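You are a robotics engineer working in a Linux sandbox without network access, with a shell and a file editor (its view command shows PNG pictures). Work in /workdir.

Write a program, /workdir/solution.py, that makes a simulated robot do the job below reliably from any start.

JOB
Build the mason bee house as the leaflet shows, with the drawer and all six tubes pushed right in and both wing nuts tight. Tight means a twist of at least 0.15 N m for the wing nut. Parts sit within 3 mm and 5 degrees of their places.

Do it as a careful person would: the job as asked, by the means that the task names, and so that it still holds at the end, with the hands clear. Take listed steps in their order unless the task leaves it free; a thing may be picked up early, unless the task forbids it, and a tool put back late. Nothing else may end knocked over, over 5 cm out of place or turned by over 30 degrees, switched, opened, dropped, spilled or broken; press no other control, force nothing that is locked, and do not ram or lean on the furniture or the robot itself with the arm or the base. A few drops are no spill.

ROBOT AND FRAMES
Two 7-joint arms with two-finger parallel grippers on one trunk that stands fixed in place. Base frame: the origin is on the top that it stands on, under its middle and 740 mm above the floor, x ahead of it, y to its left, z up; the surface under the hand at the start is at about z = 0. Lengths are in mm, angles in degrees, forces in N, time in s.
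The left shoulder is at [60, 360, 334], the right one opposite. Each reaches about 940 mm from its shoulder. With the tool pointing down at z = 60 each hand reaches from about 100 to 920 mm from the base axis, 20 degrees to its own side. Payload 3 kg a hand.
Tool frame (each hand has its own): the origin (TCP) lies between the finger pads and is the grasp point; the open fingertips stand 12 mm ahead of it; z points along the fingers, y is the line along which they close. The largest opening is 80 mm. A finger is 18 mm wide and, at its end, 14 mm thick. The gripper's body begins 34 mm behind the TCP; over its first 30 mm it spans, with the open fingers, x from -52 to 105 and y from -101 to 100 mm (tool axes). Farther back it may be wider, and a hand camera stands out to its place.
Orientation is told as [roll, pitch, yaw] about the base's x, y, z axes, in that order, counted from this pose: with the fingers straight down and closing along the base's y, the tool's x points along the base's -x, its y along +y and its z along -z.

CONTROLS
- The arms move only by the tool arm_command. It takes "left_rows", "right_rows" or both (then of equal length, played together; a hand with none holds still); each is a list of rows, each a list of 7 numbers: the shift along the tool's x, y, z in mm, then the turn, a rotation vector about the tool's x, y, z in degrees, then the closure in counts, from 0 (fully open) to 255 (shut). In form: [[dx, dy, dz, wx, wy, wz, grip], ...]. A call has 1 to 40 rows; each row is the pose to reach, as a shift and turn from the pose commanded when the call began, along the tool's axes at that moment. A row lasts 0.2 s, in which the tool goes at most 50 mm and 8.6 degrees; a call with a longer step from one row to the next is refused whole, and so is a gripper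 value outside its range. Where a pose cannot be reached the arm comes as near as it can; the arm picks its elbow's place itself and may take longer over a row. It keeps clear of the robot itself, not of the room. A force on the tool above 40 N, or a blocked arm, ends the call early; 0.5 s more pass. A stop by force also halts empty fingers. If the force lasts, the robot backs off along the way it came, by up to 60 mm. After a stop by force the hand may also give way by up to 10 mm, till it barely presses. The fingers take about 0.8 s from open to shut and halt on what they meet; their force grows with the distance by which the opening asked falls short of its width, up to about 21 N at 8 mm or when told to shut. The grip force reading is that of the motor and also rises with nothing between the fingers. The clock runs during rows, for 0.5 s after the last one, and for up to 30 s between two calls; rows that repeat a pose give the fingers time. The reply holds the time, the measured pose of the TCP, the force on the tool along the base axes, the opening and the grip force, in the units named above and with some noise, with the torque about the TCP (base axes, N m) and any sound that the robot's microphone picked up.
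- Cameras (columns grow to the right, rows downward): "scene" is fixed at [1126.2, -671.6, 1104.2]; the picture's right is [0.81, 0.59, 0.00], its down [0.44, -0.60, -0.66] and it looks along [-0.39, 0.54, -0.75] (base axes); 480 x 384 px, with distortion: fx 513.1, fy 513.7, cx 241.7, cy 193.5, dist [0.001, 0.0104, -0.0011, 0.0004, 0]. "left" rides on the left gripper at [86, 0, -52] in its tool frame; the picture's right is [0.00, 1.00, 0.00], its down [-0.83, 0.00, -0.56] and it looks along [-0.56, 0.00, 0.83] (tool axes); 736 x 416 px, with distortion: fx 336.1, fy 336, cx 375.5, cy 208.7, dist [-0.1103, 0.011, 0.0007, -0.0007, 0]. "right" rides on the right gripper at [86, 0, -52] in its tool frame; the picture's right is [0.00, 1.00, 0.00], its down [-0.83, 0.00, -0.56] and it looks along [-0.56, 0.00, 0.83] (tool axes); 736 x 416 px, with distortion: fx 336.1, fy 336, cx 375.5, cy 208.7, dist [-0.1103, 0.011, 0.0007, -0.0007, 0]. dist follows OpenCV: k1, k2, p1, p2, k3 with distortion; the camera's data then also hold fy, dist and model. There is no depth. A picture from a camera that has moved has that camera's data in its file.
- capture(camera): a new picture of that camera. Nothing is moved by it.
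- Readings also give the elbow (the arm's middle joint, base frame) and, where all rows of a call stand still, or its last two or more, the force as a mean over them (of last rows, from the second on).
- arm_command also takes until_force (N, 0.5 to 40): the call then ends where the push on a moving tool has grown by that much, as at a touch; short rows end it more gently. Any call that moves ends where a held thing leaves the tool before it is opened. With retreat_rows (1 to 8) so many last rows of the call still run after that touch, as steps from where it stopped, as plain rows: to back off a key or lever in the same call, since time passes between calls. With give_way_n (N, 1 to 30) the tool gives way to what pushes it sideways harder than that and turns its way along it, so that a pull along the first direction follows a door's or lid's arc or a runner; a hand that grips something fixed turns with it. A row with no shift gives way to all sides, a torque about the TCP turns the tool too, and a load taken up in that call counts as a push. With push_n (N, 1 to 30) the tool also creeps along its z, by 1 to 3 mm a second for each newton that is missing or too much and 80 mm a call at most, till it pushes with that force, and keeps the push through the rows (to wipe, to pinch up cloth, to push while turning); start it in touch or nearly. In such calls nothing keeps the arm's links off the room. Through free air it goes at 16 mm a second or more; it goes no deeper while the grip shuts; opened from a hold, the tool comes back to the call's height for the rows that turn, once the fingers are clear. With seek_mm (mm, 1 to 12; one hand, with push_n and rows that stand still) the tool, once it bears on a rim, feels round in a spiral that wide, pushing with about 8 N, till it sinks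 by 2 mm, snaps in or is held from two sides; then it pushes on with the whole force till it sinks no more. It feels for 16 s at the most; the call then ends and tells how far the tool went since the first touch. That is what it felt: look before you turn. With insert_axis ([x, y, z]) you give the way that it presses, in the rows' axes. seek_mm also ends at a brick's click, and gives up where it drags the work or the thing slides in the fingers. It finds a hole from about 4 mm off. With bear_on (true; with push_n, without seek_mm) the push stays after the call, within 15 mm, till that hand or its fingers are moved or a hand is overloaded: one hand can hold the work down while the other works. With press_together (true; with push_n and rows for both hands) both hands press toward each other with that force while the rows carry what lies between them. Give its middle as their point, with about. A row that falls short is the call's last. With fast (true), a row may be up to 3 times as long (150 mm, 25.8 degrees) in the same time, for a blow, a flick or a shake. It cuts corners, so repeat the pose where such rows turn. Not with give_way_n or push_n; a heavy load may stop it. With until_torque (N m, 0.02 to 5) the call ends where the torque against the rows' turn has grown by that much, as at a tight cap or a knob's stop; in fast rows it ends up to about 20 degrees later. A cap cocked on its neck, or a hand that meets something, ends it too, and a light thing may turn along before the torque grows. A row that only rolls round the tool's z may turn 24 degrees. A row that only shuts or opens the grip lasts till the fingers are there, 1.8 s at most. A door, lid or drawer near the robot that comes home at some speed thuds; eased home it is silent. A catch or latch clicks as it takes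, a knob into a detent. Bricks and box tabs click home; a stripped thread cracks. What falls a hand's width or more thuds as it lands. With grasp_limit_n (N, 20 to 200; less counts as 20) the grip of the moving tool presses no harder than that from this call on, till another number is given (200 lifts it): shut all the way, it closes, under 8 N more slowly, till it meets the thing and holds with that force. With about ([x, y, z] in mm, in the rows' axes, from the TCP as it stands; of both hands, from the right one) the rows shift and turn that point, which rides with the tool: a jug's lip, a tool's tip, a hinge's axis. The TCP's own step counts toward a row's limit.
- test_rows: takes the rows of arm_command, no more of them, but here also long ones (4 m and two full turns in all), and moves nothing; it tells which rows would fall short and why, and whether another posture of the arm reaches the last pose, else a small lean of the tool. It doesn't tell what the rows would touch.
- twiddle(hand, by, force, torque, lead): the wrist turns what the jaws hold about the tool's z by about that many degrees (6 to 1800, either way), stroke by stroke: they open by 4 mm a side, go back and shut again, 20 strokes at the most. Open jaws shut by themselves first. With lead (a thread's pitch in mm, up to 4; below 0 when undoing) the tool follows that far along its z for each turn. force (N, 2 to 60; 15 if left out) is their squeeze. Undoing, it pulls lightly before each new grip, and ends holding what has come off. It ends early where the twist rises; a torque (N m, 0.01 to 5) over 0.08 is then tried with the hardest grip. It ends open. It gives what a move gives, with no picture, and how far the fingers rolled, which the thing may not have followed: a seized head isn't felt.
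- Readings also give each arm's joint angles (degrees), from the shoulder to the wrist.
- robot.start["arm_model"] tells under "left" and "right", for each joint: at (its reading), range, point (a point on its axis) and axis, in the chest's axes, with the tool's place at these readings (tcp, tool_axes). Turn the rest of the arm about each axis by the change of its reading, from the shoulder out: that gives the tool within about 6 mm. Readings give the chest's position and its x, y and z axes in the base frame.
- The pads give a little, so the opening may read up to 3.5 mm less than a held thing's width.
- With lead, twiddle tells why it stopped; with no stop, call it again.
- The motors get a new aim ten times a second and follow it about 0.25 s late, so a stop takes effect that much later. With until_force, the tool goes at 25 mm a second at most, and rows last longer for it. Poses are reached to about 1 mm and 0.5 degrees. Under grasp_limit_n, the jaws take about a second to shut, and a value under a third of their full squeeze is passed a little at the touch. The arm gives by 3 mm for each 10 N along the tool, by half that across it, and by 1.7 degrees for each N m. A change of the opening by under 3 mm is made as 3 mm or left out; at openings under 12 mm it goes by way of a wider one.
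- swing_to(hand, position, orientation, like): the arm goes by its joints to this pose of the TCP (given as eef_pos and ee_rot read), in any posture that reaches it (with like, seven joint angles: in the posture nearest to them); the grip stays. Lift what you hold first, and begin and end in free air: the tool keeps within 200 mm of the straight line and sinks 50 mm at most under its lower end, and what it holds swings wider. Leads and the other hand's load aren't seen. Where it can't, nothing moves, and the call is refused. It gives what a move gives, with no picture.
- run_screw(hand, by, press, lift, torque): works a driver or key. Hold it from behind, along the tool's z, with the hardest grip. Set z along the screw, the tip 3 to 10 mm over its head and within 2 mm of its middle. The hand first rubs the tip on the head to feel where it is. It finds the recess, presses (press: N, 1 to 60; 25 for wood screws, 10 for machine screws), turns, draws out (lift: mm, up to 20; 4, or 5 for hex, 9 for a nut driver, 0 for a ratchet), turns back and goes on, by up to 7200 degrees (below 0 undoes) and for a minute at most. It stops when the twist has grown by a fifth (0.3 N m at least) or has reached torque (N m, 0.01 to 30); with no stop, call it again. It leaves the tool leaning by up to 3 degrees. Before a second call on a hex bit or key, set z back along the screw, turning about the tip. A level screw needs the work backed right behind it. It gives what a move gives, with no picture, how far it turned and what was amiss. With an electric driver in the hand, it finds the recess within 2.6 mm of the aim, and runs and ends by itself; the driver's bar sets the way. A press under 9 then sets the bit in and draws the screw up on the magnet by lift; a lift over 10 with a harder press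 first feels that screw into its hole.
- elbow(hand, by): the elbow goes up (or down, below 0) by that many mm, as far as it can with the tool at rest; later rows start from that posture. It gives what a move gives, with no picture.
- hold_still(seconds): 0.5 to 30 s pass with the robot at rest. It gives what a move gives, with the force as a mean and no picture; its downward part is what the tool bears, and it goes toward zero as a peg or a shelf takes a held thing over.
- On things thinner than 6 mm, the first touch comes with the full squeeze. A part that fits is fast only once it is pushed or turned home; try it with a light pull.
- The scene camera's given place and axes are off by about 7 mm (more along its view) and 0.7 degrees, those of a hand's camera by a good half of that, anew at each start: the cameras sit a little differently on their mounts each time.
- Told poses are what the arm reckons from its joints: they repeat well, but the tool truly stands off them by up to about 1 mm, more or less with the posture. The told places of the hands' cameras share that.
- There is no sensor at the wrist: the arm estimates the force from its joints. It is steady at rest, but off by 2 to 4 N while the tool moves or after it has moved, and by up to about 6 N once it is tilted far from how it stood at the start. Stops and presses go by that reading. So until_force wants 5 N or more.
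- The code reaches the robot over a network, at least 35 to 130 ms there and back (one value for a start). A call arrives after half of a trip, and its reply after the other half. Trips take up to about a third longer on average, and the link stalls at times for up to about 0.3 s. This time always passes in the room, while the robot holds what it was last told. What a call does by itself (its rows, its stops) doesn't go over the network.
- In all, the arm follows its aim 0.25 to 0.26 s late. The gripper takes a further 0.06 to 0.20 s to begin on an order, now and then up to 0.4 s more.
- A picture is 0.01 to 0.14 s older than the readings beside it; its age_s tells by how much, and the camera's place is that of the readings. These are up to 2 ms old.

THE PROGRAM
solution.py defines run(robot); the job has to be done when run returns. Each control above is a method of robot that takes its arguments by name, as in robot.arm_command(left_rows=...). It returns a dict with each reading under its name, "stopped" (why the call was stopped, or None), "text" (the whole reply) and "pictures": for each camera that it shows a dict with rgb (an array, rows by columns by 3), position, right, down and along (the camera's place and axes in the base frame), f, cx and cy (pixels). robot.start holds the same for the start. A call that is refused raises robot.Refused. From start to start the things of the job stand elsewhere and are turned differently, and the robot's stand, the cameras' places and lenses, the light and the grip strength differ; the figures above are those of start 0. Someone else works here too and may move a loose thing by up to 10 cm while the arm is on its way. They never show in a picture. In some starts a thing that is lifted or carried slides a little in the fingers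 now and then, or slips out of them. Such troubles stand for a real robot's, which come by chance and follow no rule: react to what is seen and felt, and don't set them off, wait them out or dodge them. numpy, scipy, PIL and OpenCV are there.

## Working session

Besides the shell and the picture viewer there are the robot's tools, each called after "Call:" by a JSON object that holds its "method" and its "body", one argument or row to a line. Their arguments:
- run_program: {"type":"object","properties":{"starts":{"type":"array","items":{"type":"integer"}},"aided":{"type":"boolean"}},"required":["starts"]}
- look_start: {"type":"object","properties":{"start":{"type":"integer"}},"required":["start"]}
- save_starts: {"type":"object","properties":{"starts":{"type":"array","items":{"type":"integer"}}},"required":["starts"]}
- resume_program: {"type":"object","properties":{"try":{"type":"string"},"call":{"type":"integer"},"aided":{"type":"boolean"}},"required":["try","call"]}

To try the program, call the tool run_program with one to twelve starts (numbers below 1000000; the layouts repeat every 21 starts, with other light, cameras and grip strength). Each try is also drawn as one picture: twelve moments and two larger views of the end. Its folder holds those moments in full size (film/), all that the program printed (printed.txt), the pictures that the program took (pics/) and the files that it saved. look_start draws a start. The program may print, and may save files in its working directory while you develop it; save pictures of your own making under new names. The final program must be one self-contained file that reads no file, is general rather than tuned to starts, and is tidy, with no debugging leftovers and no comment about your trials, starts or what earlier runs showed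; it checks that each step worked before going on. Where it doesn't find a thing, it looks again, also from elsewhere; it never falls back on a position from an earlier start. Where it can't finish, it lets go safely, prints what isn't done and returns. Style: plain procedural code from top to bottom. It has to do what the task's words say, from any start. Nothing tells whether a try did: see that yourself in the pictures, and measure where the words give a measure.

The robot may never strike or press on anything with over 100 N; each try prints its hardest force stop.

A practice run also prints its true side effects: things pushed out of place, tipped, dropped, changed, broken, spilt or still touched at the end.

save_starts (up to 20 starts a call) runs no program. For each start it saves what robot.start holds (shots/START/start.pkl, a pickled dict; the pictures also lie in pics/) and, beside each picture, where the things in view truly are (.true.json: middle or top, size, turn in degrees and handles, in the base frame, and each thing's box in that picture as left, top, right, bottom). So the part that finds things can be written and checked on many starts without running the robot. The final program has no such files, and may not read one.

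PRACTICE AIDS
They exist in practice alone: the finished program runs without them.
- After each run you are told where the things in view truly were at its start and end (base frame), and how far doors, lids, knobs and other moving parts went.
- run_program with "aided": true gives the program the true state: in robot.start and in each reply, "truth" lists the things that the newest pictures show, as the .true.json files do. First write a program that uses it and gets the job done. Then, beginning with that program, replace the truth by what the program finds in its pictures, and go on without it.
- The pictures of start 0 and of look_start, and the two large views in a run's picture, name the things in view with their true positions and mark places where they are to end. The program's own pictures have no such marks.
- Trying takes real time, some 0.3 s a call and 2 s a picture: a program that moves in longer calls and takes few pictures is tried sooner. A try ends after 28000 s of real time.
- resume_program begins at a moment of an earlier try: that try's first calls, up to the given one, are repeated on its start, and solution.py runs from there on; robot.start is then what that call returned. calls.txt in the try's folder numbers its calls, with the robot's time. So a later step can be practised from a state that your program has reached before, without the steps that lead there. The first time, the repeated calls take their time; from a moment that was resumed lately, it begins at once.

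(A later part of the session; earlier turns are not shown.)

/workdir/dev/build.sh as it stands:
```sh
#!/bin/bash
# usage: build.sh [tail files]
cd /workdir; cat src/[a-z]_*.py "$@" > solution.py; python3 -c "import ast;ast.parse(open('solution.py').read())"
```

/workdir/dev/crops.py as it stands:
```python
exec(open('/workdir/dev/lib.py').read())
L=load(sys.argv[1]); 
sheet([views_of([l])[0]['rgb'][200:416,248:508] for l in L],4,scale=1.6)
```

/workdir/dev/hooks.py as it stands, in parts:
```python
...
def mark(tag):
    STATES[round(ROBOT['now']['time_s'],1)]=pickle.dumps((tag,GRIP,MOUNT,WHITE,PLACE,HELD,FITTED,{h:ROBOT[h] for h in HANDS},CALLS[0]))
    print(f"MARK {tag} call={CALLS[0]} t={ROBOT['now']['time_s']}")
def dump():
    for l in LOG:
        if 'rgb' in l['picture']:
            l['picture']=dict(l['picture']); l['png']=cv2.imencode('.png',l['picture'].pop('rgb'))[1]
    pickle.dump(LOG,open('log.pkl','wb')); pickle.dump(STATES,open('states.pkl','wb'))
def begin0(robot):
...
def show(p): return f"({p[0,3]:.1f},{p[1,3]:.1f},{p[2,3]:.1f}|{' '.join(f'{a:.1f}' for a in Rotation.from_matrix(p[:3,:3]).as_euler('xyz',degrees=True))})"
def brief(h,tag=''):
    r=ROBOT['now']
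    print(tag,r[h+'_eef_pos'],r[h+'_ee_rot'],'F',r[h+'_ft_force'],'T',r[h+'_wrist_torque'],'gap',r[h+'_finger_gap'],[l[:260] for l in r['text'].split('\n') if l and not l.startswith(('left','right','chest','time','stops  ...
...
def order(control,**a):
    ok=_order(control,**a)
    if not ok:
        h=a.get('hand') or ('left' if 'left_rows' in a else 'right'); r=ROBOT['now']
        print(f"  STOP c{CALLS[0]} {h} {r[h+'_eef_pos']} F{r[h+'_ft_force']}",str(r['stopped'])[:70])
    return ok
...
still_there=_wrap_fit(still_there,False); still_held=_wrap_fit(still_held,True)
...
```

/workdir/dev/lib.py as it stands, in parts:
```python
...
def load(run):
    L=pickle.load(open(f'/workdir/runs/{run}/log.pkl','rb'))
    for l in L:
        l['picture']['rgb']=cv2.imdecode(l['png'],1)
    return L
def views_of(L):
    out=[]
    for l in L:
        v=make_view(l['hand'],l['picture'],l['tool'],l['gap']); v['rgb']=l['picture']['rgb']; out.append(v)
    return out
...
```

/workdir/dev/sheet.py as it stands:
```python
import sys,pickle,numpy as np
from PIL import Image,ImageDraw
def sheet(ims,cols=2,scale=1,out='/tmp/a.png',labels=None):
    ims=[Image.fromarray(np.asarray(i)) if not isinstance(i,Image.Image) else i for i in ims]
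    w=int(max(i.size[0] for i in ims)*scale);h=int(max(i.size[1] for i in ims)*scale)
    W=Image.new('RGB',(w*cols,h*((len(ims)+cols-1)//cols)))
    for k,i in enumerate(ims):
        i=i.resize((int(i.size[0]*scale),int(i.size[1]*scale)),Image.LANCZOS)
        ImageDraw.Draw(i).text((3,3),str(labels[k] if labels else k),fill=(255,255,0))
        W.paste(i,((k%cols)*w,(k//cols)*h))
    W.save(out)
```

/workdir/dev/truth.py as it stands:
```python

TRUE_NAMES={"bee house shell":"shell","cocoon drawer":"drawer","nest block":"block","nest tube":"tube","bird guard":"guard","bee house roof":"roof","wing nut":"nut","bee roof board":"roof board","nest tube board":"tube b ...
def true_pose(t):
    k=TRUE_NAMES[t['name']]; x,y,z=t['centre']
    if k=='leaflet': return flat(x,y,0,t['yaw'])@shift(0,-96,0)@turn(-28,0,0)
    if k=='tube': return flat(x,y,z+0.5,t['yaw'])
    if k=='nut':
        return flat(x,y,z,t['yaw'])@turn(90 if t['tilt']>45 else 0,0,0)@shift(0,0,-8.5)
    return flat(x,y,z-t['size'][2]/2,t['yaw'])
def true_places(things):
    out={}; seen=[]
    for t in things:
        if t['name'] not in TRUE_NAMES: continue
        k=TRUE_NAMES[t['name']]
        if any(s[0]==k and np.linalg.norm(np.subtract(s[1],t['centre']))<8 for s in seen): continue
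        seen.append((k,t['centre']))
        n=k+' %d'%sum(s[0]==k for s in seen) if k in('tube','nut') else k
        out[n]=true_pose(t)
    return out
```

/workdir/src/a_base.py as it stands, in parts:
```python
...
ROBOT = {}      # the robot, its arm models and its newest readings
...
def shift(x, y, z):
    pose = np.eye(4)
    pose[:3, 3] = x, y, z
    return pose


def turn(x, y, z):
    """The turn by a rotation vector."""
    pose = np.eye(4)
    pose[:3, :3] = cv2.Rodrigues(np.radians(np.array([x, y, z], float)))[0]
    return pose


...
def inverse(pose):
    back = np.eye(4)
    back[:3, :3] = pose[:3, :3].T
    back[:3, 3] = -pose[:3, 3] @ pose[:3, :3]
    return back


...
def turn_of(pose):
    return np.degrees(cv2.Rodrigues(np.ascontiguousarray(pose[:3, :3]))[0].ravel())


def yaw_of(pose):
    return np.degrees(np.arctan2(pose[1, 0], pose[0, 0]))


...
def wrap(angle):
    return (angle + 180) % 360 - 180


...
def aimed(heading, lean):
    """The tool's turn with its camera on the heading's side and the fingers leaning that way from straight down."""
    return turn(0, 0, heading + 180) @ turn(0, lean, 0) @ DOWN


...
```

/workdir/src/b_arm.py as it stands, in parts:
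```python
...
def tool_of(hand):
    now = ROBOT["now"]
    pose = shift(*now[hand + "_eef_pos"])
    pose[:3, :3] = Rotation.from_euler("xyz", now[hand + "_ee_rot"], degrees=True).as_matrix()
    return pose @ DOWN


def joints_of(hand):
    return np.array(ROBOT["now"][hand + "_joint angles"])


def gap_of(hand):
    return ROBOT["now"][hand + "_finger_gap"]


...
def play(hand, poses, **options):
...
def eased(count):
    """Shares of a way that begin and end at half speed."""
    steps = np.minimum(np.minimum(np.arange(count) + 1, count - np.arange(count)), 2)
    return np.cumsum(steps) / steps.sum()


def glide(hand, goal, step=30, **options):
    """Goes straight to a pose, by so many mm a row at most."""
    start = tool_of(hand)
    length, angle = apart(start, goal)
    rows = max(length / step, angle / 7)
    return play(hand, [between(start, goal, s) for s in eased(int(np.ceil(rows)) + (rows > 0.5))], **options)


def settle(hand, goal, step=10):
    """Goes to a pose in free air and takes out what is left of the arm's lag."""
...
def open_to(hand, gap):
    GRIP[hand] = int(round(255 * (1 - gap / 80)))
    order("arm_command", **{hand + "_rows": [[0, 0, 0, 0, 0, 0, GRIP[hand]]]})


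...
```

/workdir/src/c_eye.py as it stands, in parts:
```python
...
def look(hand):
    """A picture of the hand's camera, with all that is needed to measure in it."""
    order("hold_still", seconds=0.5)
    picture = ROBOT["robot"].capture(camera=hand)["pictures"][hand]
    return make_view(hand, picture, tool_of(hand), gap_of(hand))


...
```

View /tmp/b.png

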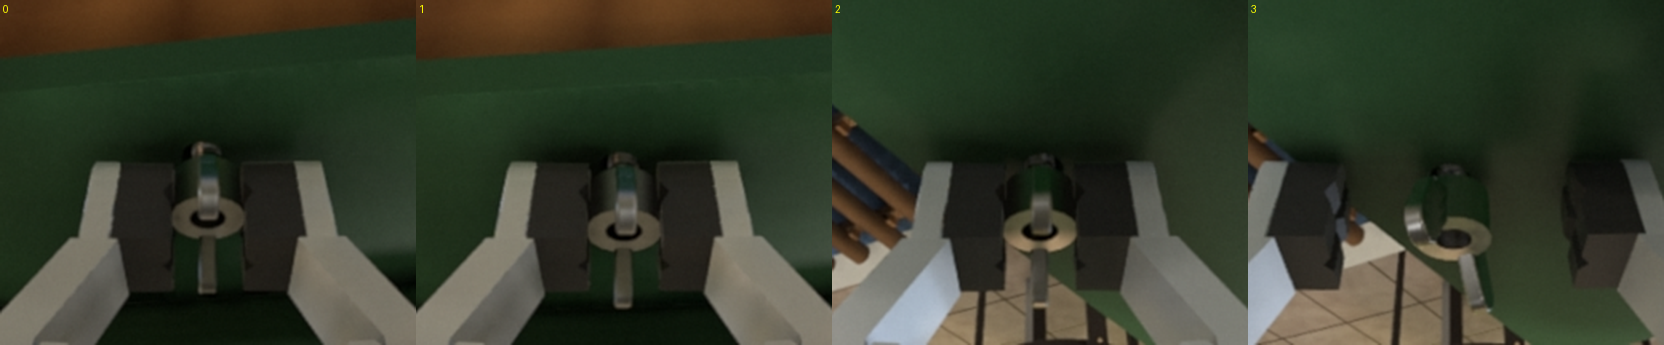

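```bash
cd /workdir && cat > dev/t5.py <<'EOF'
def run(robot):
    tag=begin0(robot)
    try:
        h='right'
        T=tool_of(h); print(joints_of(h)[6])
        base=shift(535.3,2.6,T[2,3])@aimed(T is None or yaw_of(T),0)
        print(show(T),show(base))
        base=base@turn(0,0,30)
        play(h,[T@turn(0,0,a) for a in (10,20,30)]); 
        z=base[2,3]
        for k in range(17):
            open_to(h,44)
            z=max(z-0.45,159.5); base[2,3]=z
            t=tool_of(h); back=turn_of(inverse(t)@base@turn(0,0,-90))[2]-90
            play(h,[base@turn(0,0,-180-back*(1-s)) for s in eased(10)])
            open_to(h,16)
            g=gap_of(h); t0=ROBOT['now'][h+'_wrist_torque'][2]
            ok=play(h,[base@turn(0,0,-180+180*s) for s in eased(13)],until_torque=0.2)
            r=ROBOT['now']; print(k,'gap',g,r[h+'_finger_gap'],'T0',t0,'T',r[h+'_wrist_torque'][2],'F',r[h+'_ft_force'],'yaw',r[h+'_ee_rot'][2],'t',r['time_s'],[l[:100] for l in r['text'].split('\n') if 'sound' in l])
            if k%4==3 or not ok: look(h)
            if not ok: mark('stop'); break
    finally: dump()
EOF
dev/build.sh dev/hooks.py dev/t5.py
```

```text
(no output)
```

Call:
{"method": "resume_program", "body": {
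  "try": "020_start4",
  "call": 134
}}

```text
start 4: the program crashed; ended at 296 s after 53 calls; force stops 1, the hardest at 40 N; side effects: none; picture: runs/022_start4/film.png
truly, at the start (base frame, mm): bee house shell middle [522.0, 69.0, 78.0], turned 96.0 degrees; cocoon drawer middle [649.0, 275.0, 21.0], turned 90.0 degrees; nest block middle [397.0, -260.0, 50.0], turned -66.0 degrees; nest tube middle [633.0, -255.0, 22.0], turned 90.0 degrees; nest tube middle [633.0, -223.0, 22.0], turned 90.0 degrees; nest tube middle [633.0, -191.0, 22.0], turned 90.0 degrees; nest tube middle [633.0, -159.0, 22.0], turned 90.0 degrees; nest tube middle [633.0, -127.0, 22.0], turned 90.0 degrees; nest tube middle [633.0, -95.0, 22.0], turned 90.0 degrees; bird guard middle [595.0, 410.0, 52.0], turned -180.0 degrees; bee house roof middle [484.0, 285.0, 22.0], turned 90.0 degrees; wing nut middle [500.0, -105.0, 16.0], turned 90.0 degrees; wing nut middle [443.0, -112.0, 15.0], turned -124.0 degrees; bee roof board middle [545.0, 310.0, 13.0], turned 90.0 degrees; nest tube board middle [545.0, -175.0, 11.0], turned 90.0 degrees; bee house leaflet middle [206.0, -6.0, 133.0], turned 88.0 degrees
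truly, at the end (base frame, mm): bee house shell middle [491.0, 80.0, 78.0], turned 85.0 degrees; cocoon drawer middle [649.0, 275.0, 21.0], turned 90.0 degrees; nest block middle [397.0, -260.0, 50.0], turned -66.0 degrees; nest tube middle [633.0, -255.0, 22.0], turned 90.0 degrees; nest tube middle [633.0, -223.0, 22.0], turned 90.0 degrees; nest tube middle [633.0, -191.0, 22.0], turned 90.0 degrees; nest tube middle [633.0, -159.0, 22.0], turned 90.0 degrees; nest tube middle [633.0, -127.0, 22.0], turned 90.0 degrees; nest tube middle [633.0, -95.0, 22.0], turned 90.0 degrees; bird guard middle [595.0, 410.0, 52.0], turned -180.0 degrees; bee house roof middle [496.0, 81.0, 150.0], turned 86.0 degrees; wing nut middle [491.0, 12.0, 158.0], turned -129.0 degrees; wing nut middle [442.0, -114.0, 15.0], turned -124.0 degrees; nest tube board middle [545.0, -175.0, 11.0], turned 90.0 degrees; bee house leaflet middle [206.0, -6.0, 133.0], turned 88.0 degrees; bee roof board middle [545.0, 310.0, 13.0], turned 90.0 degrees
resumed turned /workdir/runs/020_start4/states.pkl
62.4
(535.3,3.7,163.8|180.0 0.0 150.1) (535.3,2.6,163.8|180.0 0.0 150.1)
0 gap 15.8 15.8 T0 -0.03 T -0.07 F [-0.2, 0.5, 1.0] yaw -60.1 t 203.6 []
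1 gap 15.8 16.0 T0 -0.02 T 0.09 F [-1.1, -1.8, 0.5] yaw -59.9 t 211.6 []
2 gap 16.2 16.2 T0 -0.06 T 0.0 F [0.5, 0.6, 1.2] yaw -60.4 t 219.9 []
3 gap 16.4 16.4 T0 0.08 T -0.1 F [-0.2, 1.0, 0.5] yaw -60.0 t 227.7 []
4 gap 16.4 16.0 T0 -0.08 T 0.0 F [-0.4, -1.2, 1.4] yaw -60.3 t 237.8 []
5 gap 16.2 16.2 T0 -0.05 T 0.01 F [0.0, -0.3, 0.5] yaw -59.8 t 246.6 []
6 gap 16.2 16.4 T0 -0.08 T 0.06 F [-0.5, 0.1, -1.1] yaw -60.0 t 255.8 []
7 gap 16.4 16.4 T0 -0.03 T 0.01 F [0.0, -0.4, 1.1] yaw -60.4 t 264.1 []
8 gap 16.6 16.4 T0 0.07 T -0.13 F [0.9, 1.7, 2.4] yaw -60.4 t 273.2 []
9 gap 16.4 16.4 T0 -0.04 T -0.04 F [-0.9, 0.8, 8.7] yaw -60.1 t 281.8 []
10 gap 16.6 16.2 T0 0.0 T -0.09 F [0.0, -0.1, 9.9] yaw -59.7 t 291.0 []
  STOP c185 right [536.1, 4.0, 160.2] F[-0.1, -1.0, 1.3] stopped in row 5 (right hand): the force on the tool passed its limit 
Traceback (most recent call last):
  File "solution.py", line 1418, in run
    ok=play(h,[base@turn(0,0,-180+180*s) for s in eased(13)],until_torque=0.2)
  File "solution.py", line 385, in play
    if not order("arm_command", **{hand + "_rows": rows}, **options):
           ~~~~~^^^^^^^^^^^^^^^^^^^^^^^^^^^^^^^^^^^^^^^^^^^^^^^^^^^^
  File "solution.py", line 1379, in order
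    ok=_order(control,**a)
  File "solution.py", line 375, in order
    ROBOT["now"] = getattr(ROBOT["robot"], control)(**arguments)
                   ~~~~~~~~~~~~~~~~~~~~~~~~~~~~~~~~^^^^^^^^^^^^^
  File "solution.py", line 1351, in g
    return f(**a)
Refused: row 1 steps farther than a row can; nothing moved
```

```bash
cd /workdir && python3 - <<'EOF'
exec(open('/workdir/dev/lib.py').read())
import os
from PIL import Image
L=load('022_start4'); fs=sorted(os.listdir('runs/022_start4/film')); print(fs)
sheet([cv2.resize(views_of([l])[0]['rgb'][200:416,248:508],None,fx=1.6,fy=1.6) for l in L]+[Image.open('runs/022_start4/film/'+f).convert('RGB').crop((120,60,400,290)).resize((420,345)) for f in fs[2:]],4)
EOF
```

```text
['00_194s.png', '01_205s.png', '02_205s.png', '03_216s.png', '04_228s.png', '05_241s.png', '06_241s.png', '07_256s.png', '08_270s.png', '09_286s.png', '10_286s.png', '11_296s.png']
```

View /tmp/a.png

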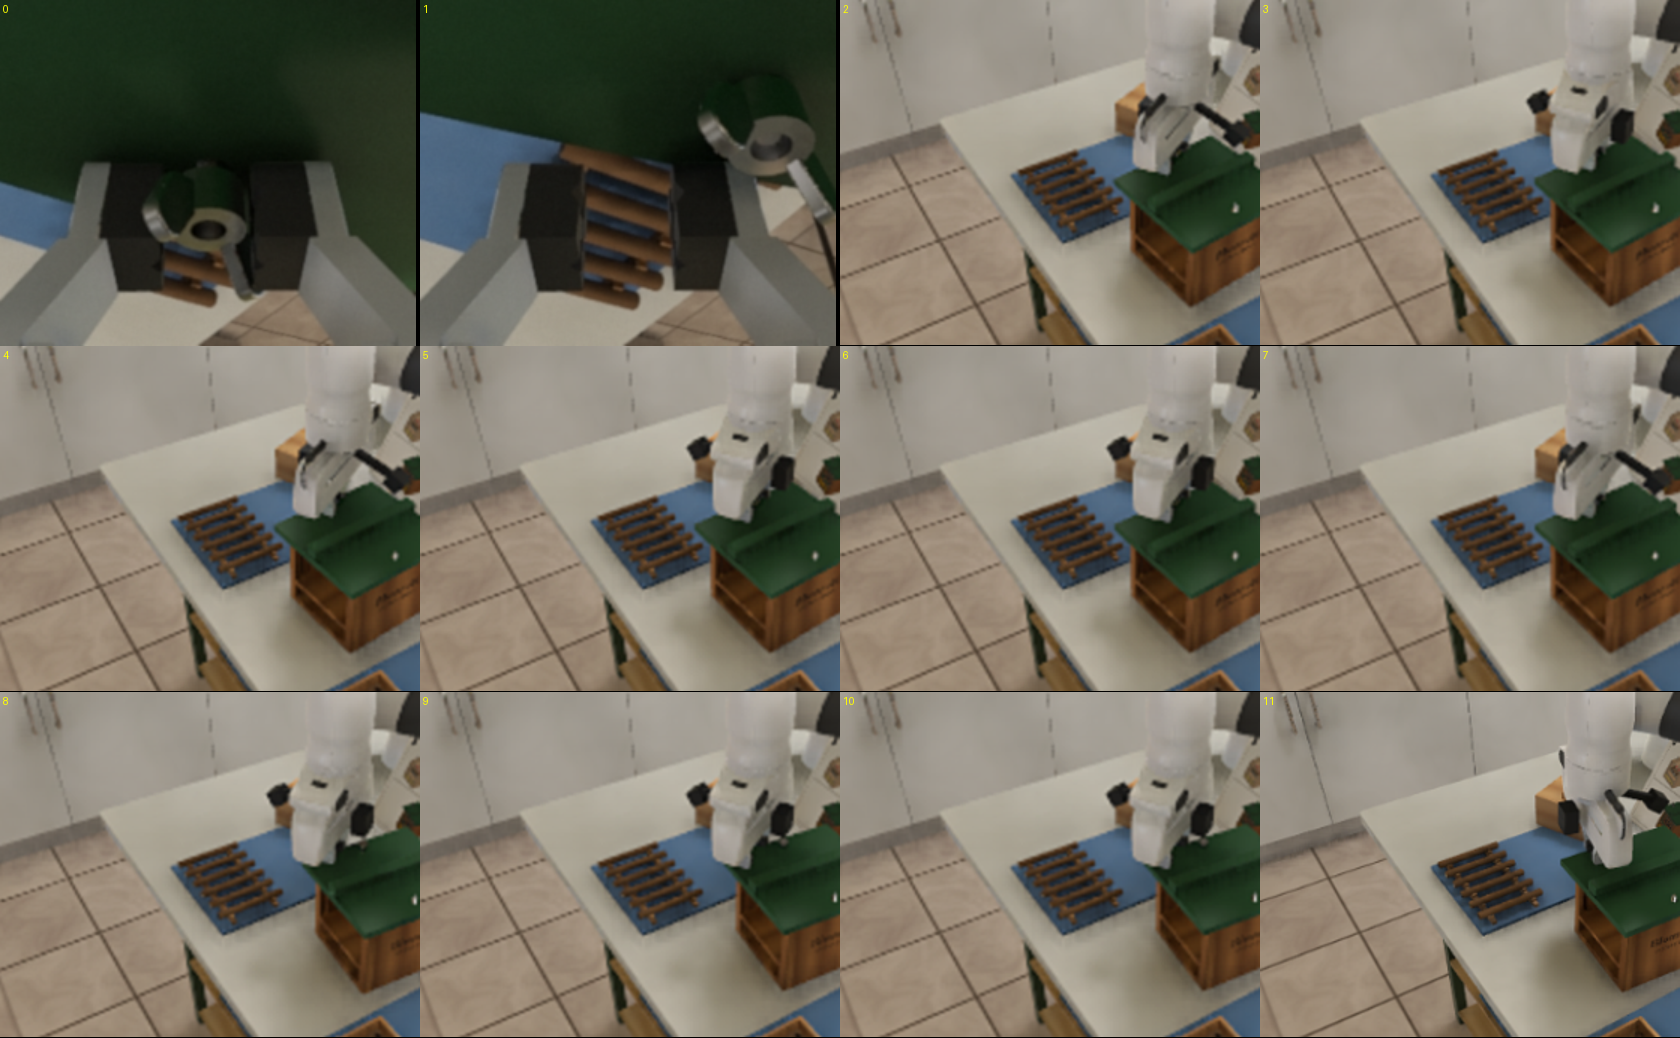

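```bash
cd /workdir && python3 - <<'EOF'
import json,glob
seen=set()
for f in sorted(glob.glob('/workdir/shots/[04]/pics/*.true.json')):
    for t in json.load(open(f))['things']:
        k=(t['name'],f.split('/')[3])
        if k in seen: continue
        seen.add(k); print(k,{a:b for a,b in t.items() if a not in('name','box')})
EOF
```

```text
('bee house shell', '0') {'centre': [527.0, 12.0, 78.0], 'size': [150.0, 165.0, 156.0], 'yaw': -100.0, 'tilt': 0, 'foot_top_z': [0.0, 156.0]}
('cocoon drawer', '0') {'centre': [654.0, 249.0, 21.0], 'size': [120.0, 100.0, 26.0], 'yaw': 93.0, 'tilt': 0, 'foot_top_z': [8.0, 34.0]}
('nest block', '0') {'centre': [381.0, -287.0, 49.0], 'size': [120.0, 100.0, 84.0], 'yaw': 114.0, 'tilt': 6, 'foot_top_z': [0.0, 99.0]}
('nest tube', '0') {'centre': [633.0, -305.0, 22.0], 'size': [13.0, 120.0, 13.0], 'yaw': 90.0, 'tilt': 0, 'foot_top_z': [16.0, 29.0]}
('bird guard', '0') {'centre': [595.0, 362.0, 52.0], 'size': [132.0, 6.0, 87.0], 'yaw': 178.0, 'tilt': 0, 'foot_top_z': [8.0, 95.0]}
('bee house roof', '0') {'centre': [479.0, 241.0, 22.0], 'size': [180.0, 190.0, 28.0], 'yaw': 88.0, 'tilt': 0, 'foot_top_z': [8.0, 36.0]}
('wing nut', '0') {'centre': [532.0, -121.0, 15.0], 'size': [33.0, 14.0, 17.0], 'yaw': 128.0, 'tilt': 90, 'foot_top_z': [8.0, 22.0]}
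('bee roof board', '0') {'centre': [541.0, 264.0, 13.0], 'size': [240.0, 320.0, 26.0], 'yaw': 88.0, 'tilt': 0, 'foot_top_z': [0.0, 26.0]}
('nest tube board', '0') {'centre': [545.0, -225.0, 11.0], 'size': [210.0, 310.0, 22.0], 'yaw': 90.0, 'tilt': 0, 'foot_top_z': [0.0, 22.0]}
('bee house leaflet', '0') {'centre': [201.0, 73.0, 133.0], 'size': [420.0, 193.0, 265.0], 'yaw': 94.0, 'tilt': 0, 'foot_top_z': [0.0, 265.0]}
('bee house shell', '4') {'centre': [522.0, 69.0, 78.0], 'size': [150.0, 165.0, 156.0], 'yaw': 96.0, 'tilt': 0, 'foot_top_z': [0.0, 156.0]}
('cocoon drawer', '4') {'centre': [649.0, 275.0, 21.0], 'size': [120.0, 100.0, 26.0], 'yaw': 90.0, 'tilt': 0, 'foot_top_z': [8.0, 34.0]}
('nest block', '4') {'centre': [397.0, -260.0, 50.0], 'size': [120.0, 100.0, 84.0], 'yaw': -66.0, 'tilt': 0, 'foot_top_z': [8.0, 92.0]}
('nest tube', '4') {'centre': [633.0, -255.0, 22.0], 'size': [13.0, 120.0, 13.0], 'yaw': 90.0, 'tilt': 0, 'foot_top_z': [16.0, 29.0]}
('bird guard', '4') {'centre': [595.0, 410.0, 52.0], 'size': [132.0, 6.0, 87.0], 'yaw': -180.0, 'tilt': 0, 'foot_top_z': [8.0, 95.0]}
('bee house roof', '4') {'centre': [484.0, 285.0, 22.0], 'size': [180.0, 190.0, 28.0], 'yaw': 90.0, 'tilt': 0, 'foot_top_z': [8.0, 36.0]}
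('wing nut', '4') {'centre': [500.0, -105.0, 16.0], 'size': [33.0, 14.0, 17.0], 'yaw': 90.0, 'tilt': 0, 'foot_top_z': [8.0, 25.0]}
('bee roof board', '4') {'centre': [545.0, 310.0, 13.0], 'size': [240.0, 320.0, 26.0], 'yaw': 90.0, 'tilt': 0, 'foot_top_z': [0.0, 26.0]}
('nest tube board', '4') {'centre': [545.0, -175.0, 11.0], 'size': [210.0, 310.0, 22.0], 'yaw': 90.0, 'tilt': 0, 'foot_top_z': [0.0, 22.0]}
('bee house leaflet', '4') {'centre': [206.0, -6.0, 133.0], 'size': [420.0, 193.0, 265.0], 'yaw': 88.0, 'tilt': 0, 'foot_top_z': [0.0, 265.0]}
```

```bash
cd /workdir && cat > dev/t5.py <<'EOF'
def run(robot):
    tag=begin0(robot)
    try:
        h='right'
        T=tool_of(h)
        base=shift(535.3,2.6,T[2,3])@aimed(T is None or yaw_of(T),0)
        base=base@turn(0,0,30)
        play(h,[T@turn(0,0,a) for a in (10,20,30)]); 
        z=base[2,3]
        for k in range(8):
            open_to(h,44)
            z=max(z-0.45,161.5); base[2,3]=z
            t=tool_of(h); back=turn_of(inverse(t)@base@turn(0,0,-90))[2]-90
            play(h,[base@turn(0,0,-180-back*(1-s)) for s in eased(10)])
            look(h)
            open_to(h,16)
            g=gap_of(h); t0=ROBOT['now'][h+'_wrist_torque'][2]
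            ok=play(h,[base@turn(0,0,-180+180*s) for s in eased(13)],until_torque=0.2)
            r=ROBOT['now']; print(k,'gap',g,r[h+'_finger_gap'],'T0',t0,'T',r[h+'_wrist_torque'][2],'F',r[h+'_ft_force'],r[h+'_eef_pos'],'yaw',r[h+'_ee_rot'][2],'t',r['time_s'],[l[:100] for l in r['text'].split('\n') if 'sound' in l])
            look(h)
            if not ok: mark('stop'); break
    finally: dump()
EOF
dev/build.sh dev/hooks.py dev/t5.py
```

```text
(no output)
```

Call:
{"method": "resume_program", "body": {
  "try": "020_start4",
  "call": 134
}}

```text
start 4: the program ran to its end; ended at 270 s after 57 calls; force stops 0; side effects: none; picture: runs/023_start4/film.png
truly, at the start (base frame, mm): bee house shell middle [522.0, 69.0, 78.0], turned 96.0 degrees; cocoon drawer middle [649.0, 275.0, 21.0], turned 90.0 degrees; nest block middle [397.0, -260.0, 50.0], turned -66.0 degrees; nest tube middle [633.0, -255.0, 22.0], turned 90.0 degrees; nest tube middle [633.0, -223.0, 22.0], turned 90.0 degrees; nest tube middle [633.0, -191.0, 22.0], turned 90.0 degrees; nest tube middle [633.0, -159.0, 22.0], turned 90.0 degrees; nest tube middle [633.0, -127.0, 22.0], turned 90.0 degrees; nest tube middle [633.0, -95.0, 22.0], turned 90.0 degrees; bird guard middle [595.0, 410.0, 52.0], turned -180.0 degrees; bee house roof middle [484.0, 285.0, 22.0], turned 90.0 degrees; wing nut middle [500.0, -105.0, 16.0], turned 90.0 degrees; wing nut middle [443.0, -112.0, 15.0], turned -124.0 degrees; bee roof board middle [545.0, 310.0, 13.0], turned 90.0 degrees; nest tube board middle [545.0, -175.0, 11.0], turned 90.0 degrees; bee house leaflet middle [206.0, -6.0, 133.0], turned 88.0 degrees
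truly, at the end (base frame, mm): bee house shell middle [526.0, 70.0, 78.0], turned 94.0 degrees; cocoon drawer middle [649.0, 275.0, 21.0], turned 90.0 degrees; nest block middle [397.0, -260.0, 50.0], turned -66.0 degrees; nest tube middle [633.0, -255.0, 22.0], turned 90.0 degrees; nest tube middle [633.0, -223.0, 22.0], turned 90.0 degrees; nest tube middle [633.0, -191.0, 22.0], turned 90.0 degrees; nest tube middle [633.0, -159.0, 22.0], turned 90.0 degrees; nest tube middle [633.0, -127.0, 22.0], turned 90.0 degrees; nest tube middle [633.0, -95.0, 22.0], turned 90.0 degrees; bird guard middle [595.0, 410.0, 52.0], turned -180.0 degrees; bee house roof middle [532.0, 71.0, 150.0], turned 93.0 degrees; wing nut middle [536.0, 2.0, 158.0], turned -141.0 degrees; wing nut middle [442.0, -114.0, 15.0], turned -124.0 degrees; nest tube board middle [545.0, -175.0, 11.0], turned 90.0 degrees; bee house leaflet middle [206.0, -6.0, 133.0], turned 88.0 degrees; bee roof board middle [545.0, 310.0, 13.0], turned 90.0 degrees
resumed turned /workdir/runs/020_start4/states.pkl
0 gap 15.8 16.0 T0 -0.04 T 0.06 F [-0.9, 0.9, -0.2] [535.1, 2.8, 163.6] yaw -59.8 t 204.7 []
1 gap 16.0 16.2 T0 0.08 T -0.08 F [-0.5, 0.3, 0.3] [535.3, 2.4, 162.6] yaw -60.0 t 214.9 []
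2 gap 16.0 16.2 T0 -0.02 T -0.04 F [0.0, -0.1, -0.7] [535.7, 2.3, 162.8] yaw -59.8 t 225.5 []
3 gap 16.2 16.4 T0 -0.1 T -0.08 F [0.3, 0.6, 0.3] [535.1, 2.9, 162.1] yaw -60.1 t 236.5 []
4 gap 16.2 16.4 T0 -0.11 T -0.16 F [-0.9, 0.1, 0.2] [535.4, 2.6, 161.3] yaw -60.3 t 248.1 []
5 gap 16.4 16.2 T0 -0.05 T -0.01 F [-0.2, 0.5, -0.7] [535.3, 2.5, 161.0] yaw -60.5 t 259.1 []
  STOP c189 right [535.4, 2.7, 161.5] F[0.3, 0.7, 0.4] stopped in row 9 (right hand): the torque grew by the amount asked; th
6 gap 16.0 16.0 T0 -0.1 T -0.1 F [0.3, 0.7, 0.4] [535.4, 2.7, 161.5] yaw 11.3 t 269.2 []
MARK stop call=191 t=270.3
```

```bash
cd /workdir && python3 dev/crops.py 023_start4
```

```text
(no output)
```

View /tmp/a.png

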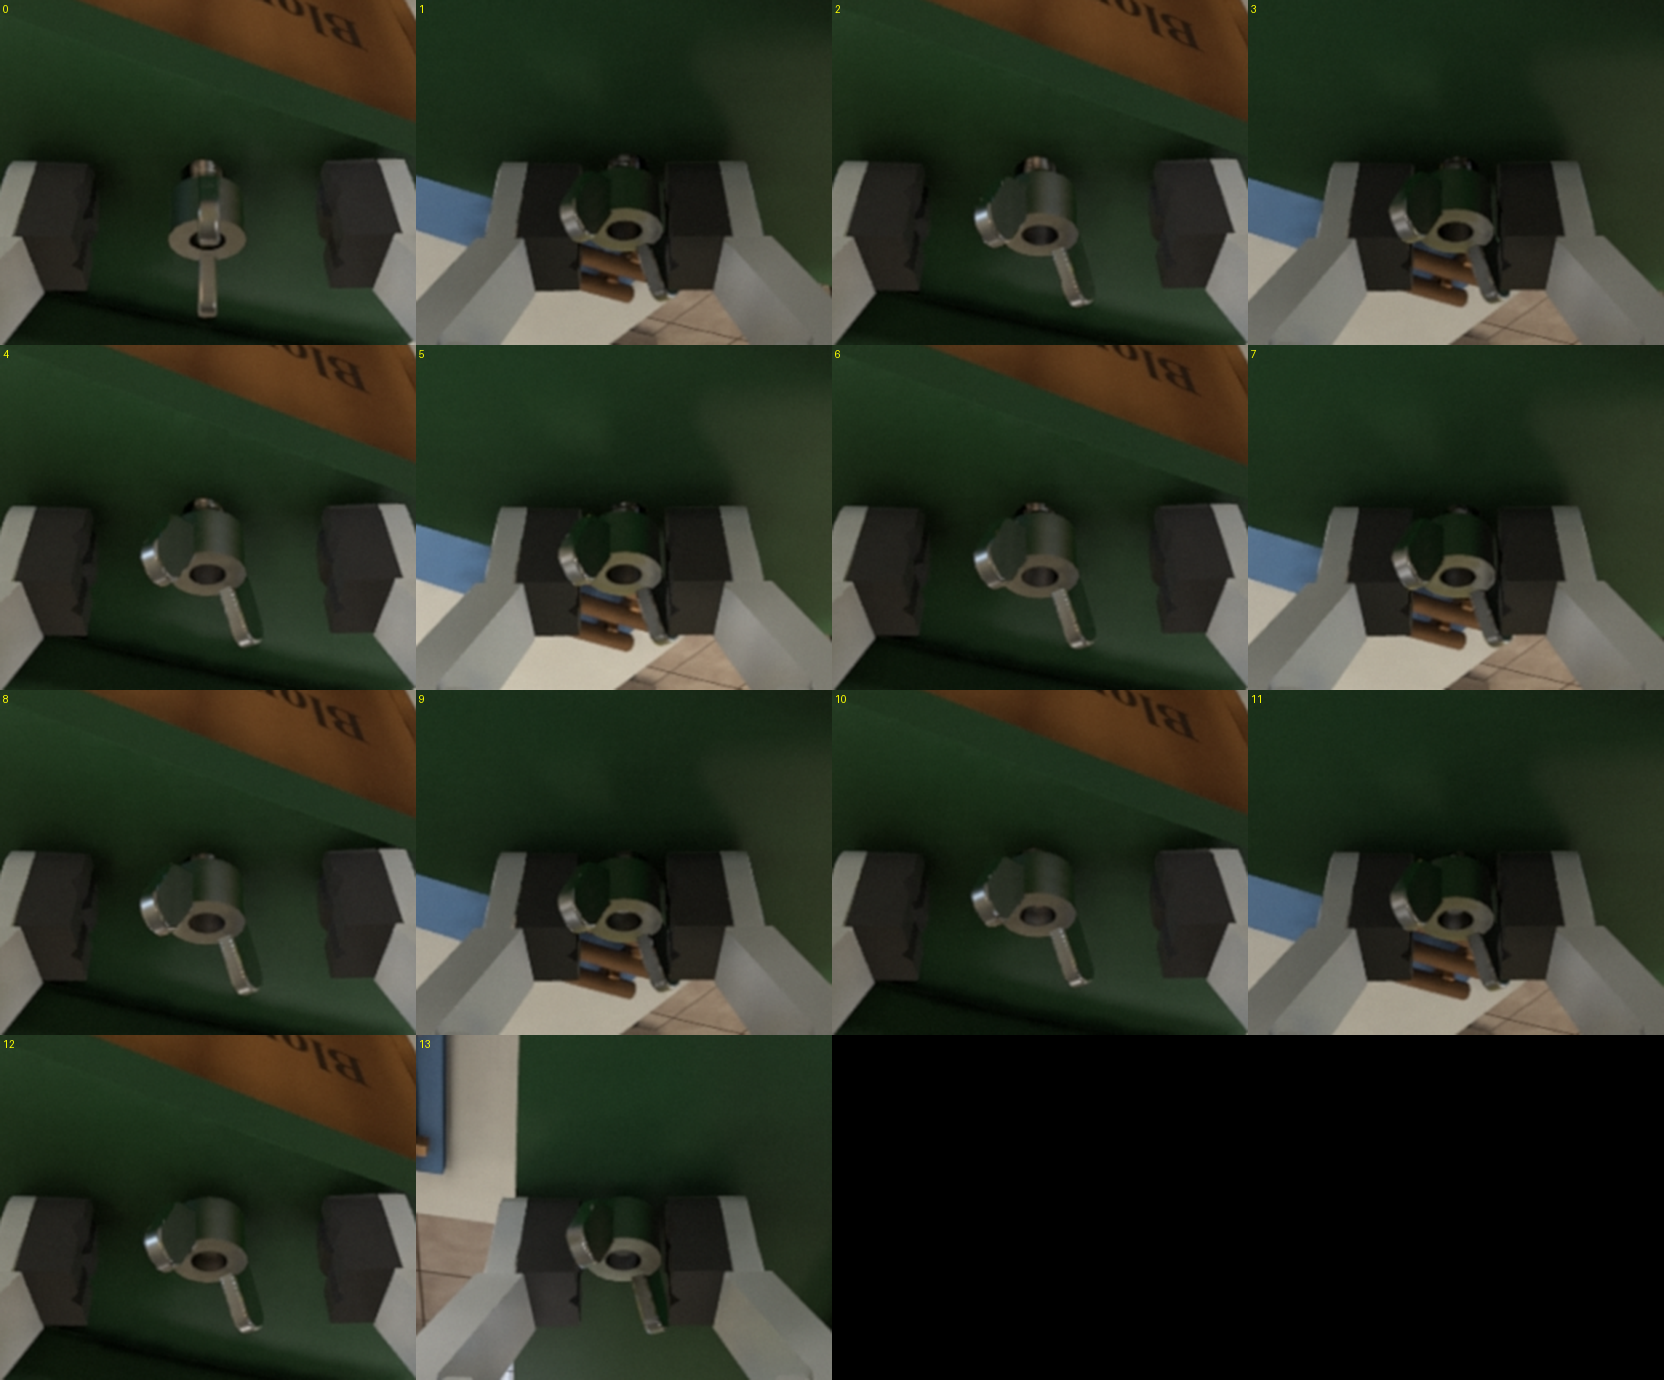

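```bash
cd /workdir && cat > dev/t5.py <<'EOF'
def run(robot):
    tag=begin0(robot)
    try:
        h='right'
        def tq(s=1.5):
            order('hold_still',seconds=s); r=ROBOT['now']; return r[h+'_wrist_torque'][2]
        open_to(h,44)
        print('free',[tq(1) for _ in range(8)]); brief(h)
        base=shift(536,2.3,162.5)@aimed(-141,0)
        if abs(wrap(yaw_of(base)-yaw_of(tool_of(h))))>90: base=base@turn(0,0,180)
        settle(h,base); look(h)
        print('free',[tq(1) for _ in range(5)])
        open_to(h,0); print(gap_of(h),[tq(1) for _ in range(3)]); mark('gripped')
        for a in range(4,72,4):
            order('arm_command',right_rows=[[0,0,0,0,0,d,255] for d in (2,4)]); r=ROBOT['now']; t1=r[h+'_wrist_torque'][2]
            print(a,r[h+'_ee_rot'][2],r[h+'_finger_gap'],t1,tq(),tq(),r[h+'_ft_force'],[l[:100] for l in r['text'].split('\n') if 'sound' in l])
            if a%16==0: v=look(h); still_there(v,'roof')
    finally: dump()
EOF
dev/build.sh dev/hooks.py dev/t5.py
```

```text
(no output)
```

Call:
{"method": "resume_program", "body": {
  "try": "023_start4",
  "call": 191
}}

```text
start 4: the program ran to its end; ended at 395 s after 85 calls; force stops 0; side effects: bee nut0 is still touched; picture: runs/024_start4/film.png
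truly, at the start (base frame, mm): bee house shell middle [522.0, 69.0, 78.0], turned 96.0 degrees; cocoon drawer middle [649.0, 275.0, 21.0], turned 90.0 degrees; nest block middle [397.0, -260.0, 50.0], turned -66.0 degrees; nest tube middle [633.0, -255.0, 22.0], turned 90.0 degrees; nest tube middle [633.0, -223.0, 22.0], turned 90.0 degrees; nest tube middle [633.0, -191.0, 22.0], turned 90.0 degrees; nest tube middle [633.0, -159.0, 22.0], turned 90.0 degrees; nest tube middle [633.0, -127.0, 22.0], turned 90.0 degrees; nest tube middle [633.0, -95.0, 22.0], turned 90.0 degrees; bird guard middle [595.0, 410.0, 52.0], turned -180.0 degrees; bee house roof middle [484.0, 285.0, 22.0], turned 90.0 degrees; wing nut middle [500.0, -105.0, 16.0], turned 90.0 degrees; wing nut middle [443.0, -112.0, 15.0], turned -124.0 degrees; bee roof board middle [545.0, 310.0, 13.0], turned 90.0 degrees; nest tube board middle [545.0, -175.0, 11.0], turned 90.0 degrees; bee house leaflet middle [206.0, -6.0, 133.0], turned 88.0 degrees
truly, at the end (base frame, mm): bee house shell middle [526.0, 69.0, 78.0], turned 94.0 degrees; cocoon drawer middle [649.0, 275.0, 21.0], turned 90.0 degrees; nest block middle [397.0, -260.0, 50.0], turned -66.0 degrees; nest tube middle [633.0, -255.0, 22.0], turned 90.0 degrees; nest tube middle [633.0, -223.0, 22.0], turned 90.0 degrees; nest tube middle [633.0, -191.0, 22.0], turned 90.0 degrees; nest tube middle [633.0, -159.0, 22.0], turned 90.0 degrees; nest tube middle [633.0, -127.0, 22.0], turned 90.0 degrees; nest tube middle [633.0, -95.0, 22.0], turned 90.0 degrees; bird guard middle [595.0, 410.0, 52.0], turned -180.0 degrees; bee house roof middle [532.0, 71.0, 150.0], turned 93.0 degrees; wing nut middle [536.0, 2.0, 158.0],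 turned 151.0 degrees; wing nut middle [442.0, -114.0, 15.0], turned -124.0 degrees; nest tube board middle [545.0, -175.0, 11.0], turned 90.0 degrees; bee house leaflet middle [206.0, -6.0, 133.0], turned 88.0 degrees; bee roof board middle [545.0, 310.0, 13.0], turned 90.0 degrees
resumed stop /workdir/runs/023_start4/states.pkl
free [-0.1, -0.11, -0.1, -0.1, -0.1, -0.11, -0.11, -0.11]
 [535.7, 2.4, 161.8] [-0.1, 0.0, 11.2] F [0.1, 0.6, 0.2] T [-0.11, 0.05, -0.11] gap 43.9 []
free [-0.06, -0.07, -0.06, -0.06, -0.06]
12.6 [-0.04, -0.04, -0.04]
MARK gripped call=217 t=304.4
4 35.1 12.6 -0.22 -0.22 -0.22 [-0.5, -0.5, 0.2] []
8 31.0 12.6 -0.04 -0.04 -0.04 [-0.5, -0.3, -0.6] []
12 27.3 12.6 -0.18 -0.2 -0.2 [-1.0, -0.2, -0.4] []
16 23.1 12.6 -0.05 -0.06 -0.07 [-1.2, -1.2, -0.5] []
  v1 roof (1.2,-4.0,0.8|0.4 -0.5 -2.1) 0.62
20 19.1 12.6 -0.11 -0.12 -0.13 [0.1, -1.2, 0.6] []
24 15.1 12.6 0.03 0.02 0.03 [-0.4, -0.6, 0.8] []
28 11.1 12.6 -0.08 -0.09 -0.09 [-0.4, -0.2, 0.2] []
32 7.0 12.6 -0.04 -0.06 -0.06 [-0.3, -0.6, 0.5] []
  v2 roof (0.1,0.7,-0.3|-0.3 -0.2 -0.9) 0.74
36 3.2 12.6 -0.07 -0.09 -0.08 [0.5, -0.2, 0.1] []
40 -0.8 12.6 0.0 -0.01 -0.01 [0.7, -0.9, 1.2] []
44 -4.9 12.6 -0.09 -0.08 -0.09 [-0.2, -0.6, 0.8] []
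48 -8.8 12.6 -0.08 -0.07 -0.08 [-0.6, -1.0, 0.2] []
  v3 roof (0.4,-1.7,0.3|0.0 0.4 0.0) 0.76
52 -12.9 12.6 -0.1 -0.12 -0.11 [0.3, -0.5, -0.1] []
56 -17.0 12.6 -0.14 -0.16 -0.15 [0.1, -1.0, -0.3] []
60 -20.7 12.6 -0.06 -0.05 -0.06 [-0.7, -0.4, 1.2] []
64 -24.8 12.6 -0.04 -0.04 -0.02 [-0.2, 0.6, 0.1] []
  v4 roof (-0.2,-0.3,-0.1|-0.0 -0.0 0.0) 0.73
68 -29.2 12.6 0.02 0.0 0.01 [-0.3, 0.4, 0.8] []
```

```bash
cd /workdir && cat > dev/t5.py <<'EOF'
def run(robot):
    tag=begin0(robot)
    try:
        h='right'
        base=tool_of(h); base[:3,3]=(535.8,2.2,164); print(joints_of(h)[6])
        for k in range(9):
            open_to(h,44)
            if k: play(h,[base@turn(0,0,180-180*s) for s in eased(10)])
            else: glide(h,base)
            open_to(h,0)
            g=gap_of(h); t0=ROBOT['now'][h+'_wrist_torque'][2]
            ok=play(h,[base@turn(0,0,180*s) for s in eased(16)],until_torque=0.35)
            r=ROBOT['now']; print(k,'gap',g,r[h+'_finger_gap'],'T0',t0,'T',r[h+'_wrist_torque'][2],'F',r[h+'_ft_force'],r[h+'_eef_pos'],'yaw',r[h+'_ee_rot'][2],'t',r['time_s'],[l[:100] for l in r['text'].split('\n') if 'sound' in l])
            if not ok or r[h+'_wrist_torque'][2]>0.2: look(h); mark('stop'); break
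            mark('s')
    finally: dump()
EOF
dev/build.sh dev/hooks.py dev/t5.py
```

```text
(no output)
```

Call:
{"method": "resume_program", "body": {
  "try": "024_start4",
  "call": 217
}}

```text
start 4: the program crashed; ended at 316 s after 8 calls; force stops 0; side effects: bee nut0 is still touched; picture: runs/025_start4/film.png
truly, at the start (base frame, mm): bee house shell middle [522.0, 69.0, 78.0], turned 96.0 degrees; cocoon drawer middle [649.0, 275.0, 21.0], turned 90.0 degrees; nest block middle [397.0, -260.0, 50.0], turned -66.0 degrees; nest tube middle [633.0, -255.0, 22.0], turned 90.0 degrees; nest tube middle [633.0, -223.0, 22.0], turned 90.0 degrees; nest tube middle [633.0, -191.0, 22.0], turned 90.0 degrees; nest tube middle [633.0, -159.0, 22.0], turned 90.0 degrees; nest tube middle [633.0, -127.0, 22.0], turned 90.0 degrees; nest tube middle [633.0, -95.0, 22.0], turned 90.0 degrees; bird guard middle [595.0, 410.0, 52.0], turned -180.0 degrees; bee house roof middle [484.0, 285.0, 22.0], turned 90.0 degrees; wing nut middle [500.0, -105.0, 16.0], turned 90.0 degrees; wing nut middle [443.0, -112.0, 15.0], turned -124.0 degrees; bee roof board middle [545.0, 310.0, 13.0], turned 90.0 degrees; nest tube board middle [545.0, -175.0, 11.0], turned 90.0 degrees; bee house leaflet middle [206.0, -6.0, 133.0], turned 88.0 degrees
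truly, at the end (base frame, mm): bee house shell middle [526.0, 69.0, 78.0], turned 94.0 degrees; cocoon drawer middle [649.0, 275.0, 21.0], turned 90.0 degrees; nest block middle [397.0, -260.0, 50.0], turned -66.0 degrees; nest tube middle [633.0, -255.0, 22.0], turned 90.0 degrees; nest tube middle [633.0, -223.0, 22.0], turned 90.0 degrees; nest tube middle [633.0, -191.0, 22.0], turned 90.0 degrees; nest tube middle [633.0, -159.0, 22.0], turned 90.0 degrees; nest tube middle [633.0, -127.0, 22.0], turned 90.0 degrees; nest tube middle [633.0, -95.0, 22.0], turned 90.0 degrees; bird guard middle [595.0, 410.0, 52.0], turned -180.0 degrees; bee house roof middle [533.0, 70.0, 150.0], turned 94.0 degrees; wing nut middle [536.0, 1.0, 157.0], turned 60.0 degrees; wing nut middle [442.0, -114.0, 15.0], turned -124.0 degrees; nest tube board middle [545.0, -175.0, 11.0], turned 90.0 degrees; bee house leaflet middle [206.0, -6.0, 133.0], turned 88.0 degrees; bee roof board middle [545.0, 310.0, 13.0], turned 90.0 degrees
resumed gripped /workdir/runs/024_start4/states.pkl
-2.8
0 gap 12.6 12.6 T0 0.0 T -0.15 F [0.7, 0.4, -2.7] [535.9, 1.9, 163.5] yaw -124.3 t 312.4 []
MARK s call=221 t=312.4
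Traceback (most recent call last):
  File "solution.py", line 1412, in run
    ok=play(h,[base@turn(0,0,180*s) for s in eased(16)],until_torque=0.35)
  File "solution.py", line 385, in play
    if not order("arm_command", **{hand + "_rows": rows}, **options):
           ~~~~~^^^^^^^^^^^^^^^^^^^^^^^^^^^^^^^^^^^^^^^^^^^^^^^^^^^^
  File "solution.py", line 1379, in order
    ok=_order(control,**a)
  File "solution.py", line 375, in order
    ROBOT["now"] = getattr(ROBOT["robot"], control)(**arguments)
                   ~~~~~~~~~~~~~~~~~~~~~~~~~~~~~~~~^^^^^^^^^^^^^
  File "solution.py", line 1351, in g
    return f(**a)
Refused: row 1 steps farther than a row can; nothing moved
```

```bash
cd /workdir && python3 - <<'EOF'
s=open('dev/t5.py').read()
s=s.replace("print(joints_of(h)[6])","print(ROBOT[h]['range'][6]); base=base@turn(0,0,-90); first=True")
s=s.replace("else: glide(h,base)","else: glide(h,base@turn(0,0,90)); open_to(h,0); play(h,[base@turn(0,0,90+90*s) for s in eased(9)]); open_to(h,44); play(h,[base@turn(0,0,180-180*s) for s in eased(10)])")
open('dev/t5.py','w').write(s)
EOF
dev/build.sh dev/hooks.py dev/t5.py
```

```text
(no output)
```

Call:
{"method": "resume_program", "body": {
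  "try": "024_start4",
  "call": 217
}}

```text
start 4: the program ran to its end; ended at 327 s after 14 calls; force stops 0; side effects: bee nut0 is still touched; picture: runs/026_start4/film.png
truly, at the start (base frame, mm): bee house shell middle [522.0, 69.0, 78.0], turned 96.0 degrees; cocoon drawer middle [649.0, 275.0, 21.0], turned 90.0 degrees; nest block middle [397.0, -260.0, 50.0], turned -66.0 degrees; nest tube middle [633.0, -255.0, 22.0], turned 90.0 degrees; nest tube middle [633.0, -223.0, 22.0], turned 90.0 degrees; nest tube middle [633.0, -191.0, 22.0], turned 90.0 degrees; nest tube middle [633.0, -159.0, 22.0], turned 90.0 degrees; nest tube middle [633.0, -127.0, 22.0], turned 90.0 degrees; nest tube middle [633.0, -95.0, 22.0], turned 90.0 degrees; bird guard middle [595.0, 410.0, 52.0], turned -180.0 degrees; bee house roof middle [484.0, 285.0, 22.0], turned 90.0 degrees; wing nut middle [500.0, -105.0, 16.0], turned 90.0 degrees; wing nut middle [443.0, -112.0, 15.0], turned -124.0 degrees; bee roof board middle [545.0, 310.0, 13.0], turned 90.0 degrees; nest tube board middle [545.0, -175.0, 11.0], turned 90.0 degrees; bee house leaflet middle [206.0, -6.0, 133.0], turned 88.0 degrees
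truly, at the end (base frame, mm): bee house shell middle [526.0, 69.0, 78.0], turned 93.0 degrees; cocoon drawer middle [649.0, 275.0, 21.0], turned 90.0 degrees; nest tube middle [633.0, -255.0, 22.0], turned 90.0 degrees; nest tube middle [633.0, -223.0, 22.0], turned 90.0 degrees; nest tube middle [633.0, -191.0, 22.0], turned 90.0 degrees; nest tube middle [633.0, -159.0, 22.0], turned 90.0 degrees; nest tube middle [633.0, -127.0, 22.0], turned 90.0 degrees; nest tube middle [633.0, -95.0, 22.0], turned 90.0 degrees; bird guard middle [595.0, 410.0, 52.0], turned -180.0 degrees; bee house roof middle [533.0, 70.0, 150.0], turned 93.0 degrees; wing nut middle [536.0, 2.0, 157.0], turned -95.0 degrees; wing nut middle [442.0, -114.0, 15.0], turned -124.0 degrees; nest tube board middle [545.0, -175.0, 11.0], turned 90.0 degrees; bee house leaflet middle [206.0, -6.0, 133.0], turned 88.0 degrees; bee roof board middle [545.0, 310.0, 13.0], turned 90.0 degrees; kitchen scale middle [280.0, 800.0, 169.0], turned -90.0 degrees
resumed gripped /workdir/runs/024_start4/states.pkl
[-209.  119.]
0 gap 12.6 12.6 T0 -0.03 T -0.16 F [-2.3, -1.6, 0.7] [536.2, 1.9, 164.1] yaw -51.1 t 318.7 []
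MARK s call=225 t=318.7
  STOP c229 right [535.6, 2.1, 163.4] F[0.4, -0.6, -0.9] stopped in row 5 (right hand): the torque grew by the amount asked; th
1 gap 12.6 12.6 T0 -0.28 T -0.14 F [0.4, -0.6, -0.9] [535.6, 2.1, 163.4] yaw 83.9 t 325.7 []
MARK stop call=231 t=326.7
```

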